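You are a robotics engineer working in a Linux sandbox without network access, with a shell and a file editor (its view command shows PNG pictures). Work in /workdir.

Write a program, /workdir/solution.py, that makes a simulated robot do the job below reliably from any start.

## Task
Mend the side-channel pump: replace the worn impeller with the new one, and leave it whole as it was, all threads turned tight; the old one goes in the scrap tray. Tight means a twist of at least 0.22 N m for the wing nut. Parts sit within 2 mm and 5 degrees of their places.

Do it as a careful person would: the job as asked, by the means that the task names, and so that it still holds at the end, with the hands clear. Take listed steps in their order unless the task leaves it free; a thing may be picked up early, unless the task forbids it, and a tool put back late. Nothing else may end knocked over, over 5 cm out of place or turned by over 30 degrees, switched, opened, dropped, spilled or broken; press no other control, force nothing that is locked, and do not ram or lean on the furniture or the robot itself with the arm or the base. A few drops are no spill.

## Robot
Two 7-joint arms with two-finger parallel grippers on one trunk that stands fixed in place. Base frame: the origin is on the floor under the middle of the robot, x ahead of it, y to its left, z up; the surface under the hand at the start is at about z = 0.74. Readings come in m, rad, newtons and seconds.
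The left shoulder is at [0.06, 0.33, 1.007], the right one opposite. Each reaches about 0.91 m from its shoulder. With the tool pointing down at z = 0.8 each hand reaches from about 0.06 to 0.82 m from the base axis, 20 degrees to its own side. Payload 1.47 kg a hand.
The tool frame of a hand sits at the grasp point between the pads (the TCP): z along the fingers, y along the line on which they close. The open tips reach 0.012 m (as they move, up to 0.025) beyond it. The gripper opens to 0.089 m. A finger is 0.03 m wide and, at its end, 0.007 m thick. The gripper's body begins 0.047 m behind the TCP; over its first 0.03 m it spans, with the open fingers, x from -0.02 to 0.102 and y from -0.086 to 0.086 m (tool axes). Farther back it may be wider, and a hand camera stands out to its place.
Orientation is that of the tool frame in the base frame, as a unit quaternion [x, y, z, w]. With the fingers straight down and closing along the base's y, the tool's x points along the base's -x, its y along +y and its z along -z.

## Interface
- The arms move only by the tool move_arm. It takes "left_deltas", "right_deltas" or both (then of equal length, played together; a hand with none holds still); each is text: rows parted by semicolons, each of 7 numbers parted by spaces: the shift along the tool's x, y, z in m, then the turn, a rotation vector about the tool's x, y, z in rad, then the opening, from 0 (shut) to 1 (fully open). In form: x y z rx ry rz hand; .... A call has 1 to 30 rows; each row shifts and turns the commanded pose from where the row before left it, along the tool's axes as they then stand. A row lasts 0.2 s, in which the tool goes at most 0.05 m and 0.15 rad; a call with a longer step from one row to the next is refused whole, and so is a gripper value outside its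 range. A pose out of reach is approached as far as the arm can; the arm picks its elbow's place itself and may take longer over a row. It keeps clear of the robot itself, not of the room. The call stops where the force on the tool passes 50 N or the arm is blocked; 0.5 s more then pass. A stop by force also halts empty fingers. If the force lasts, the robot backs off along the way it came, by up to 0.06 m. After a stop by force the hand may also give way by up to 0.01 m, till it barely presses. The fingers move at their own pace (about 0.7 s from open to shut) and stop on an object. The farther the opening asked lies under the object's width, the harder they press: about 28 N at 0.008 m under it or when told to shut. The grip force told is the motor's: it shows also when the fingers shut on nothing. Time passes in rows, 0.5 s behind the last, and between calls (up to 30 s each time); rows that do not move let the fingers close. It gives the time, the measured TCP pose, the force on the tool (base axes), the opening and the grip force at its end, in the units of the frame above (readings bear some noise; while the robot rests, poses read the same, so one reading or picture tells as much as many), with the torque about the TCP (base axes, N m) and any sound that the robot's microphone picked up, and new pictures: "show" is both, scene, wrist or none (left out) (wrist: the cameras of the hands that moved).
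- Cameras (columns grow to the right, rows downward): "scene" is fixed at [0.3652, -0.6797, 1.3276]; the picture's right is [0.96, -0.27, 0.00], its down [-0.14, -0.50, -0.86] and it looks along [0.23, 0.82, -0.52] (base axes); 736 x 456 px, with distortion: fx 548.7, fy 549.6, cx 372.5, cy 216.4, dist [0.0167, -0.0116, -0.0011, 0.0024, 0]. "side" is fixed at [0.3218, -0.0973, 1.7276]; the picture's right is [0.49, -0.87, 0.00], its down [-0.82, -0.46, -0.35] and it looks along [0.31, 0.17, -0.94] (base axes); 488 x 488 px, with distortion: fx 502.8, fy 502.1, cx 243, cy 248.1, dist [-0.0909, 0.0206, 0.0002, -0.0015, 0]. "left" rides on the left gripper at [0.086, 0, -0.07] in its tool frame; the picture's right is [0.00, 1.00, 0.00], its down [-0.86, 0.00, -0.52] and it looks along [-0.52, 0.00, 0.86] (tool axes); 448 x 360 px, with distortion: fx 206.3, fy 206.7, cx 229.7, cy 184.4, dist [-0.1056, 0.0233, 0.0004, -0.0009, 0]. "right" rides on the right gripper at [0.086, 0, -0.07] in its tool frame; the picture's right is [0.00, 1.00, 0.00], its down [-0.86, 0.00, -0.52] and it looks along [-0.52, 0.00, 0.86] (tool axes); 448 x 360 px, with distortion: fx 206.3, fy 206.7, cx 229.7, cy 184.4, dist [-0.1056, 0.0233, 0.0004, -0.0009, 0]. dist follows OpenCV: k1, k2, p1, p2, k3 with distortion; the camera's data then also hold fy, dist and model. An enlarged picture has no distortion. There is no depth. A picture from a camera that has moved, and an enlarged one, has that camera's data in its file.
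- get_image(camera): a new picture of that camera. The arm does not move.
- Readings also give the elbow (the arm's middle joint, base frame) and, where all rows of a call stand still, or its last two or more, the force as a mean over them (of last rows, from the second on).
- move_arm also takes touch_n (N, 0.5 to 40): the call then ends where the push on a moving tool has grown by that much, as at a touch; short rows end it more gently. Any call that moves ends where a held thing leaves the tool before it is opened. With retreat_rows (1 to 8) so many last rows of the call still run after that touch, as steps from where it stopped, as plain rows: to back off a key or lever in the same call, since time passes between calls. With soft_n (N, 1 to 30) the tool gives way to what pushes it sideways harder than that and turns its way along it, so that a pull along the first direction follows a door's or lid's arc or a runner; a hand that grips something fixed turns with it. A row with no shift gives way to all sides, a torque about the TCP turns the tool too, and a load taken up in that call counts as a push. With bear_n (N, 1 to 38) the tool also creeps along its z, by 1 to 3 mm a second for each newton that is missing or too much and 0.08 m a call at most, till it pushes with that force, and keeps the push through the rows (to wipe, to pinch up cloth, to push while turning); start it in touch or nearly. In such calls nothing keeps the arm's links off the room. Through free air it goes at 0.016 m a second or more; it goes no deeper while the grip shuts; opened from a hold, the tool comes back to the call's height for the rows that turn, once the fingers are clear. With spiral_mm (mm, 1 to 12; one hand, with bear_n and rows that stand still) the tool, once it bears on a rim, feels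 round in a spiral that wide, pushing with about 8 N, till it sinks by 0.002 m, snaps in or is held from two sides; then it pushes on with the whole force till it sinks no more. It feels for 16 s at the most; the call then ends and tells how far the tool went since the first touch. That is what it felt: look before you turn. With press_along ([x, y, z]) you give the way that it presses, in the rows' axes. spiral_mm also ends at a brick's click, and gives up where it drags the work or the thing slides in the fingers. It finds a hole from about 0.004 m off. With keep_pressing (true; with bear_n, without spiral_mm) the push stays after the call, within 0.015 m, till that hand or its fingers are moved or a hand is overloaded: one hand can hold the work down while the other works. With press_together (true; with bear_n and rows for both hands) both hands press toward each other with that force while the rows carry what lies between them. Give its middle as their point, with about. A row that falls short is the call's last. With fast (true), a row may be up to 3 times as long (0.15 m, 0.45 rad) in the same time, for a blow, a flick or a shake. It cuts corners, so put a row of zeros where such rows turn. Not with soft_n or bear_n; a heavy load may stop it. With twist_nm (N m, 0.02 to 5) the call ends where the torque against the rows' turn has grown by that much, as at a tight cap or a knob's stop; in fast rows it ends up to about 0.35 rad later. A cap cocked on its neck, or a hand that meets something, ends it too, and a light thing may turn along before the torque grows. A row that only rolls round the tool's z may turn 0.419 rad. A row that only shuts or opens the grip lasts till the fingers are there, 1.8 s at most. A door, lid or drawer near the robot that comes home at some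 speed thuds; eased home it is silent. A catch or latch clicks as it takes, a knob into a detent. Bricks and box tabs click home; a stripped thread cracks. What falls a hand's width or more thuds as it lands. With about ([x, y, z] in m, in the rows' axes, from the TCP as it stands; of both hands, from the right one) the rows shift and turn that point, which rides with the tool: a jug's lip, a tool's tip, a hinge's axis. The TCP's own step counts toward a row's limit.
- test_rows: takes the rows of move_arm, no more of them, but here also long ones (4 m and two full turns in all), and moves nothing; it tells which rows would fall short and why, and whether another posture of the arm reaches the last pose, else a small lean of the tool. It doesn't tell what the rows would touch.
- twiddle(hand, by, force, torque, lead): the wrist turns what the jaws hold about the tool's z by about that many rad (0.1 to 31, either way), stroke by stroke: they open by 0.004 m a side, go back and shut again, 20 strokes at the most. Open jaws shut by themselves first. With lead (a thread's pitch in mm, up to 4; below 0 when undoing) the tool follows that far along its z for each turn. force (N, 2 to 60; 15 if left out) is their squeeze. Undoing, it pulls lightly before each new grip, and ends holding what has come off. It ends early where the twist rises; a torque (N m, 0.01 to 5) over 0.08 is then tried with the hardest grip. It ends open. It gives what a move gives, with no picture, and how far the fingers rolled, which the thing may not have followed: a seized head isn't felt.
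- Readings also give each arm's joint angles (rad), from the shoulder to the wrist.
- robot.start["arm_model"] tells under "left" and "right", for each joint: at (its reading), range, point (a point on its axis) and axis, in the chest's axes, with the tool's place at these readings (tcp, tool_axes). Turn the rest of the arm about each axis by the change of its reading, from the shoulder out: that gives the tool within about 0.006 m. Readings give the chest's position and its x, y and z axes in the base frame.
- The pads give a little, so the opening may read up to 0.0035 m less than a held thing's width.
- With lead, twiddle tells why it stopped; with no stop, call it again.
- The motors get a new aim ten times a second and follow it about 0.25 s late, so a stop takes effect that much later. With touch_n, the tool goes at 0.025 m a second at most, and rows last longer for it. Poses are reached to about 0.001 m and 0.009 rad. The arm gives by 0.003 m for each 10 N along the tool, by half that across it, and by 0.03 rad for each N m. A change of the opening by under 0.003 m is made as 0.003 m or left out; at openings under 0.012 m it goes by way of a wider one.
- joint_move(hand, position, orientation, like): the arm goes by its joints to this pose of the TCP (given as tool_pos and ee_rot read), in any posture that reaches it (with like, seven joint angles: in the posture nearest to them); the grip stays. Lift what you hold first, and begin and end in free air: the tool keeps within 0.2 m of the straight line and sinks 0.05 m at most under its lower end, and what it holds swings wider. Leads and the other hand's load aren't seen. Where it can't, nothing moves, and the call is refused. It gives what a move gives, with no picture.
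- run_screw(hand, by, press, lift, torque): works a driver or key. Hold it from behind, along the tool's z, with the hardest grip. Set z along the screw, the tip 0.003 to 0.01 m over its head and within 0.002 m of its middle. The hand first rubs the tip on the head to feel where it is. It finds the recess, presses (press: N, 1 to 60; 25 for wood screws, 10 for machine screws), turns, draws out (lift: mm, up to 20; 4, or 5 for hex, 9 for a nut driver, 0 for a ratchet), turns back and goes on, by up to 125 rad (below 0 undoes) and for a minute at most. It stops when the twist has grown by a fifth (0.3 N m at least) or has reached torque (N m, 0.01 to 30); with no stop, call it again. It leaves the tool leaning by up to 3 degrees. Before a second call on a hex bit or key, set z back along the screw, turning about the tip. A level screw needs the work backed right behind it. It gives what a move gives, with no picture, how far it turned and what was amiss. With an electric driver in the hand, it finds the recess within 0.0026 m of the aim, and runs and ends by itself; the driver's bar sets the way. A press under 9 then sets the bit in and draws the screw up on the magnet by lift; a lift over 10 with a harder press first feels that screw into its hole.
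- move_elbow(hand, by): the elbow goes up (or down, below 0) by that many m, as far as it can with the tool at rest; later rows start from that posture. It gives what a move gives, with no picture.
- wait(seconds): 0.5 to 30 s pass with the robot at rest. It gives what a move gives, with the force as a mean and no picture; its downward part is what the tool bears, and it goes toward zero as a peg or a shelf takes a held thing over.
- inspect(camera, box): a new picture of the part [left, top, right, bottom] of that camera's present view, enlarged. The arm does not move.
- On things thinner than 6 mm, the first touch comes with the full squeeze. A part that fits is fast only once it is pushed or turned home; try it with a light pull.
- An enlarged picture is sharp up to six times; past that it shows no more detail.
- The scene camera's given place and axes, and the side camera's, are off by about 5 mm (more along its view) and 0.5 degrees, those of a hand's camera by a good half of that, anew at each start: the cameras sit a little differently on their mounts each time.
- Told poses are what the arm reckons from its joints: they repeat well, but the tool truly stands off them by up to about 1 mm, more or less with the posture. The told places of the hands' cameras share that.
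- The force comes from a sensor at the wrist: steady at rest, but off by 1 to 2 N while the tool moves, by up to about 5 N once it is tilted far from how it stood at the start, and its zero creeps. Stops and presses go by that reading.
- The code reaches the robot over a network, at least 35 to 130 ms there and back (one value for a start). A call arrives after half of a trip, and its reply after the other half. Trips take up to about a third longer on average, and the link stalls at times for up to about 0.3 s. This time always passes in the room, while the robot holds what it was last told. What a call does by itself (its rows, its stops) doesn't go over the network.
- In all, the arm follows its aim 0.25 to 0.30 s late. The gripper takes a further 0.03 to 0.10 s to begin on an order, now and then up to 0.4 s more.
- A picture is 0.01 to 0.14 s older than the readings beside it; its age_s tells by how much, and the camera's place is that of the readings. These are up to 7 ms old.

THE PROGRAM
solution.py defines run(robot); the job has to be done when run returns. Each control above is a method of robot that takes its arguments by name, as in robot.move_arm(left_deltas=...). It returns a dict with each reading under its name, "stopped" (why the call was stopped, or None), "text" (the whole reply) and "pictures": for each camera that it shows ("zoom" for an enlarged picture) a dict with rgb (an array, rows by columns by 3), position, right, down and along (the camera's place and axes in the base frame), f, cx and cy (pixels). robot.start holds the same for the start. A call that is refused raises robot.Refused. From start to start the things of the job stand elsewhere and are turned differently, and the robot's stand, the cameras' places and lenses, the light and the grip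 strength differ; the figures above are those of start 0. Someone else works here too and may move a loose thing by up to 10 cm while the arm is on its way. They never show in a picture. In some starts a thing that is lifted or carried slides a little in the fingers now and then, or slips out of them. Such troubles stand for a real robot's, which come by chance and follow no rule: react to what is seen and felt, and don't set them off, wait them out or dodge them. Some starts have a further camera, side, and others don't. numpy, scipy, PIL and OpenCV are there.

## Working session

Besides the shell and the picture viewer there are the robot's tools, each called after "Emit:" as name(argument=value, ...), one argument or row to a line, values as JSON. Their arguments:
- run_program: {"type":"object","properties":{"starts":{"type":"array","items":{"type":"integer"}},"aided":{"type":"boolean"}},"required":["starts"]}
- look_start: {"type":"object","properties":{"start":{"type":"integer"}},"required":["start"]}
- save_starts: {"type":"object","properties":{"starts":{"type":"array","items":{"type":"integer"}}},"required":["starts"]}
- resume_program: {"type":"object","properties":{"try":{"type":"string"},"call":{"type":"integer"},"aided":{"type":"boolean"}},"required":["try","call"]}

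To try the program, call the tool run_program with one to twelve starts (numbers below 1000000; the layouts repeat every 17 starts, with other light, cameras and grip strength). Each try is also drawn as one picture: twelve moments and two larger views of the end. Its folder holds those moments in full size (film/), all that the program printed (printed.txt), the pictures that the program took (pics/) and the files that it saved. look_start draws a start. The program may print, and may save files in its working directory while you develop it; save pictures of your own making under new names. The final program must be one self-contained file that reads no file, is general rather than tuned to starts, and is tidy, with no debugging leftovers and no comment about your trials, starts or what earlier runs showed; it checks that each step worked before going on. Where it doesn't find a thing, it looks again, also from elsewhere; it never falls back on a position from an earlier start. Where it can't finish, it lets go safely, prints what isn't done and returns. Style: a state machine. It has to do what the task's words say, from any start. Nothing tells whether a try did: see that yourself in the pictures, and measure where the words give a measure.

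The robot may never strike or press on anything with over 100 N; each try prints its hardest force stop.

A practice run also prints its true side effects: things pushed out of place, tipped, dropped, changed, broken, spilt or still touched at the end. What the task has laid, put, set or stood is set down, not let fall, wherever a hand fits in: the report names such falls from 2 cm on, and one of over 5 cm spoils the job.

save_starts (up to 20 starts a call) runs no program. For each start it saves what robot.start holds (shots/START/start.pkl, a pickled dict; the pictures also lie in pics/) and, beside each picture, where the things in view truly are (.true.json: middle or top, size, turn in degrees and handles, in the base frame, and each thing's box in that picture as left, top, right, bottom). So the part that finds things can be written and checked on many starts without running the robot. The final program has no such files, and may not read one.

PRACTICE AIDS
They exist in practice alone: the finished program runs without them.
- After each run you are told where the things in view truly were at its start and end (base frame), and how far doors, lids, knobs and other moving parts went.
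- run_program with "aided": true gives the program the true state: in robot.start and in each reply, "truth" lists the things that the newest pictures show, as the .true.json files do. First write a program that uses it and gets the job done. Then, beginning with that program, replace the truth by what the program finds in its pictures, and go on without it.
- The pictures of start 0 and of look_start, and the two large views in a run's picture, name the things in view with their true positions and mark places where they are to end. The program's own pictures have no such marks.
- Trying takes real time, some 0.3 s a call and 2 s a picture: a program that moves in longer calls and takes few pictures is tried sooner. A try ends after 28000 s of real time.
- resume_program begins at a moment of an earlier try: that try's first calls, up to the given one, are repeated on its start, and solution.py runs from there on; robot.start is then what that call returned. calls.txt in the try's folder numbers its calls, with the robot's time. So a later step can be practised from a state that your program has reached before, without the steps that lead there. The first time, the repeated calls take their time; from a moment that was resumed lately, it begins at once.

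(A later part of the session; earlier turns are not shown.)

View /workdir/runs/043_start724/film.png

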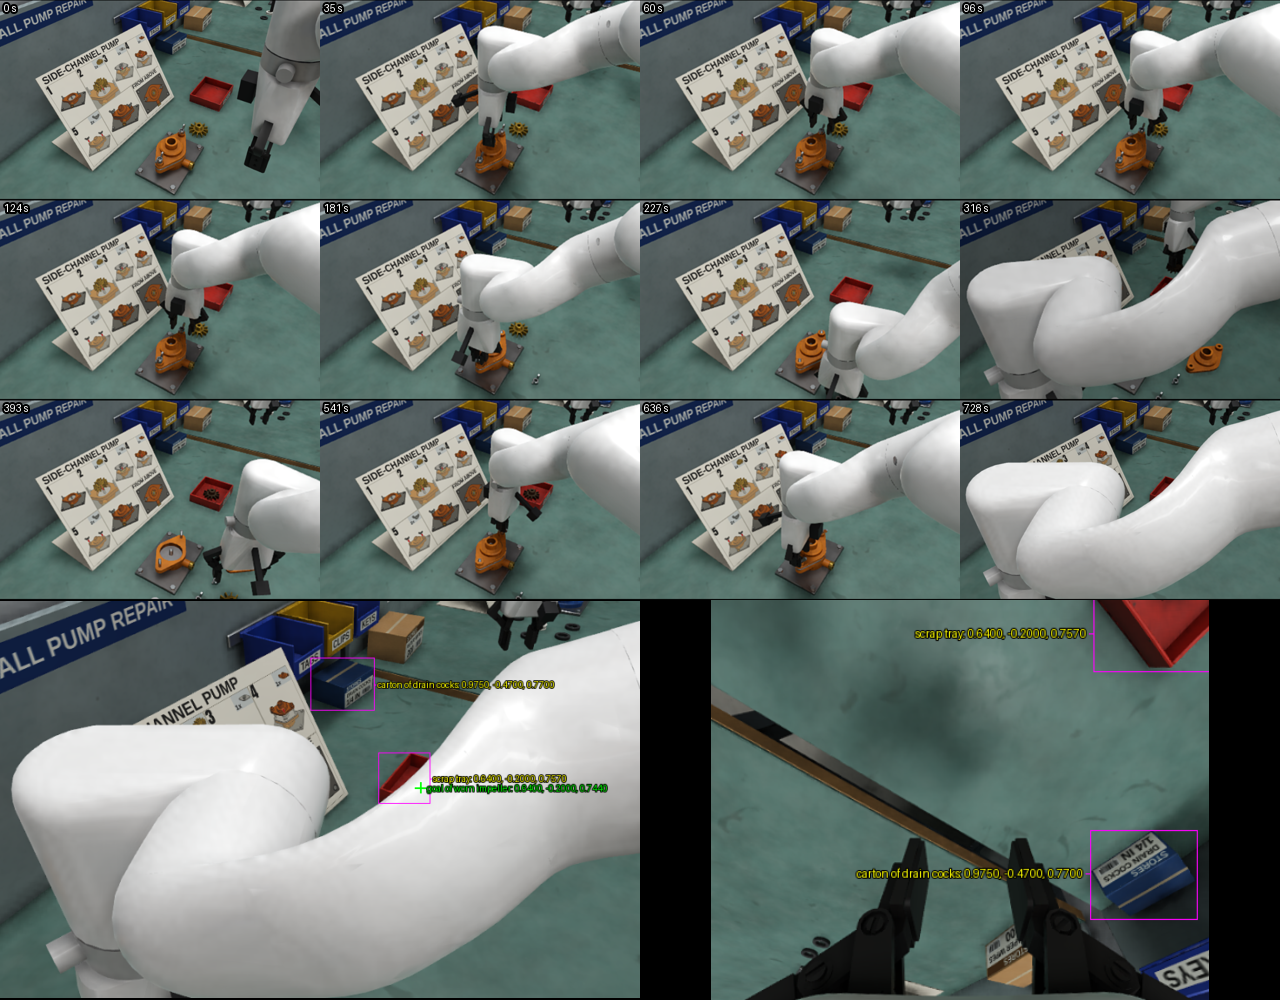

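View /workdir/tmp/last_043.png

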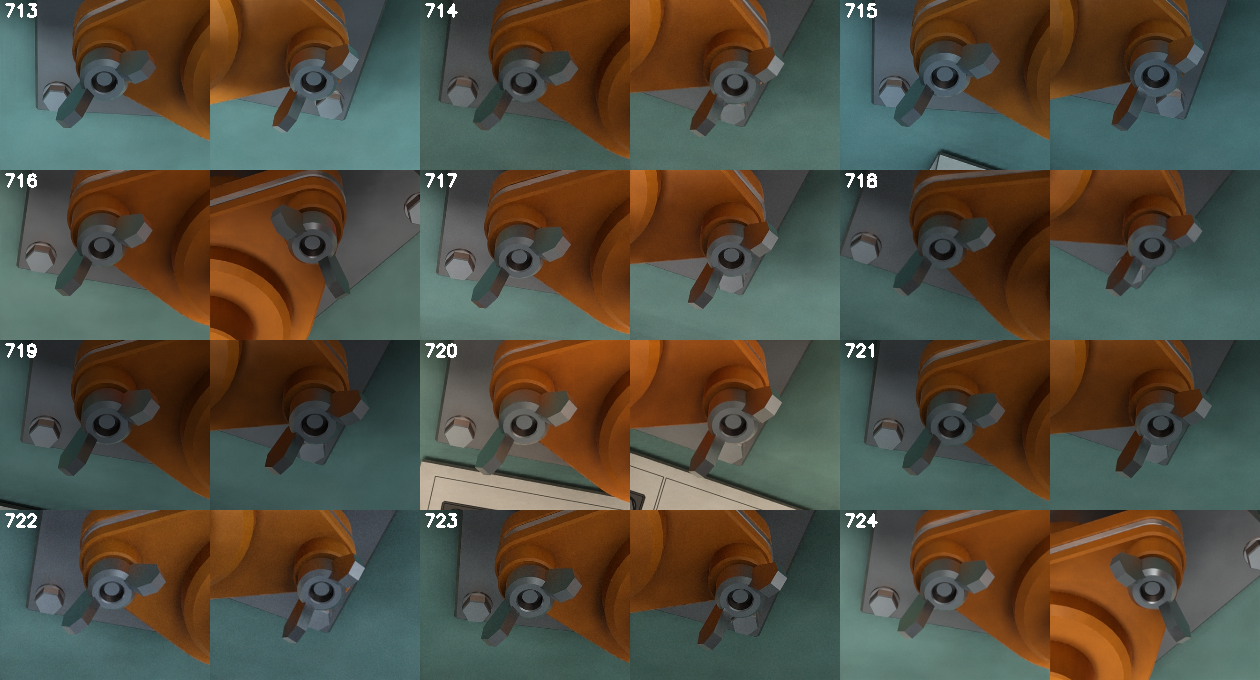

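```bash
cd /workdir && for s in 713 714 715 716 717 718 719 720 721 722 723 724; do cmp -s solution.py runs/043_start$s/solution.py && echo -n "same "; done; echo; grep -h "trouble\|not done" runs/043_*/printed.txt | sort | uniq -c; python -m pyflakes solution.py 2>&1 | head
```

```text
same same same same same same same same same same same same 
      1 trouble: the fingers didn't close on the new impeller
      1 trouble: the port plate slipped out of the fingers
      2 trouble: the wing nut slipped out of the fingers
      3 trouble: the worn impeller slipped out of the fingers
python3.13: No module named pyflakes
```

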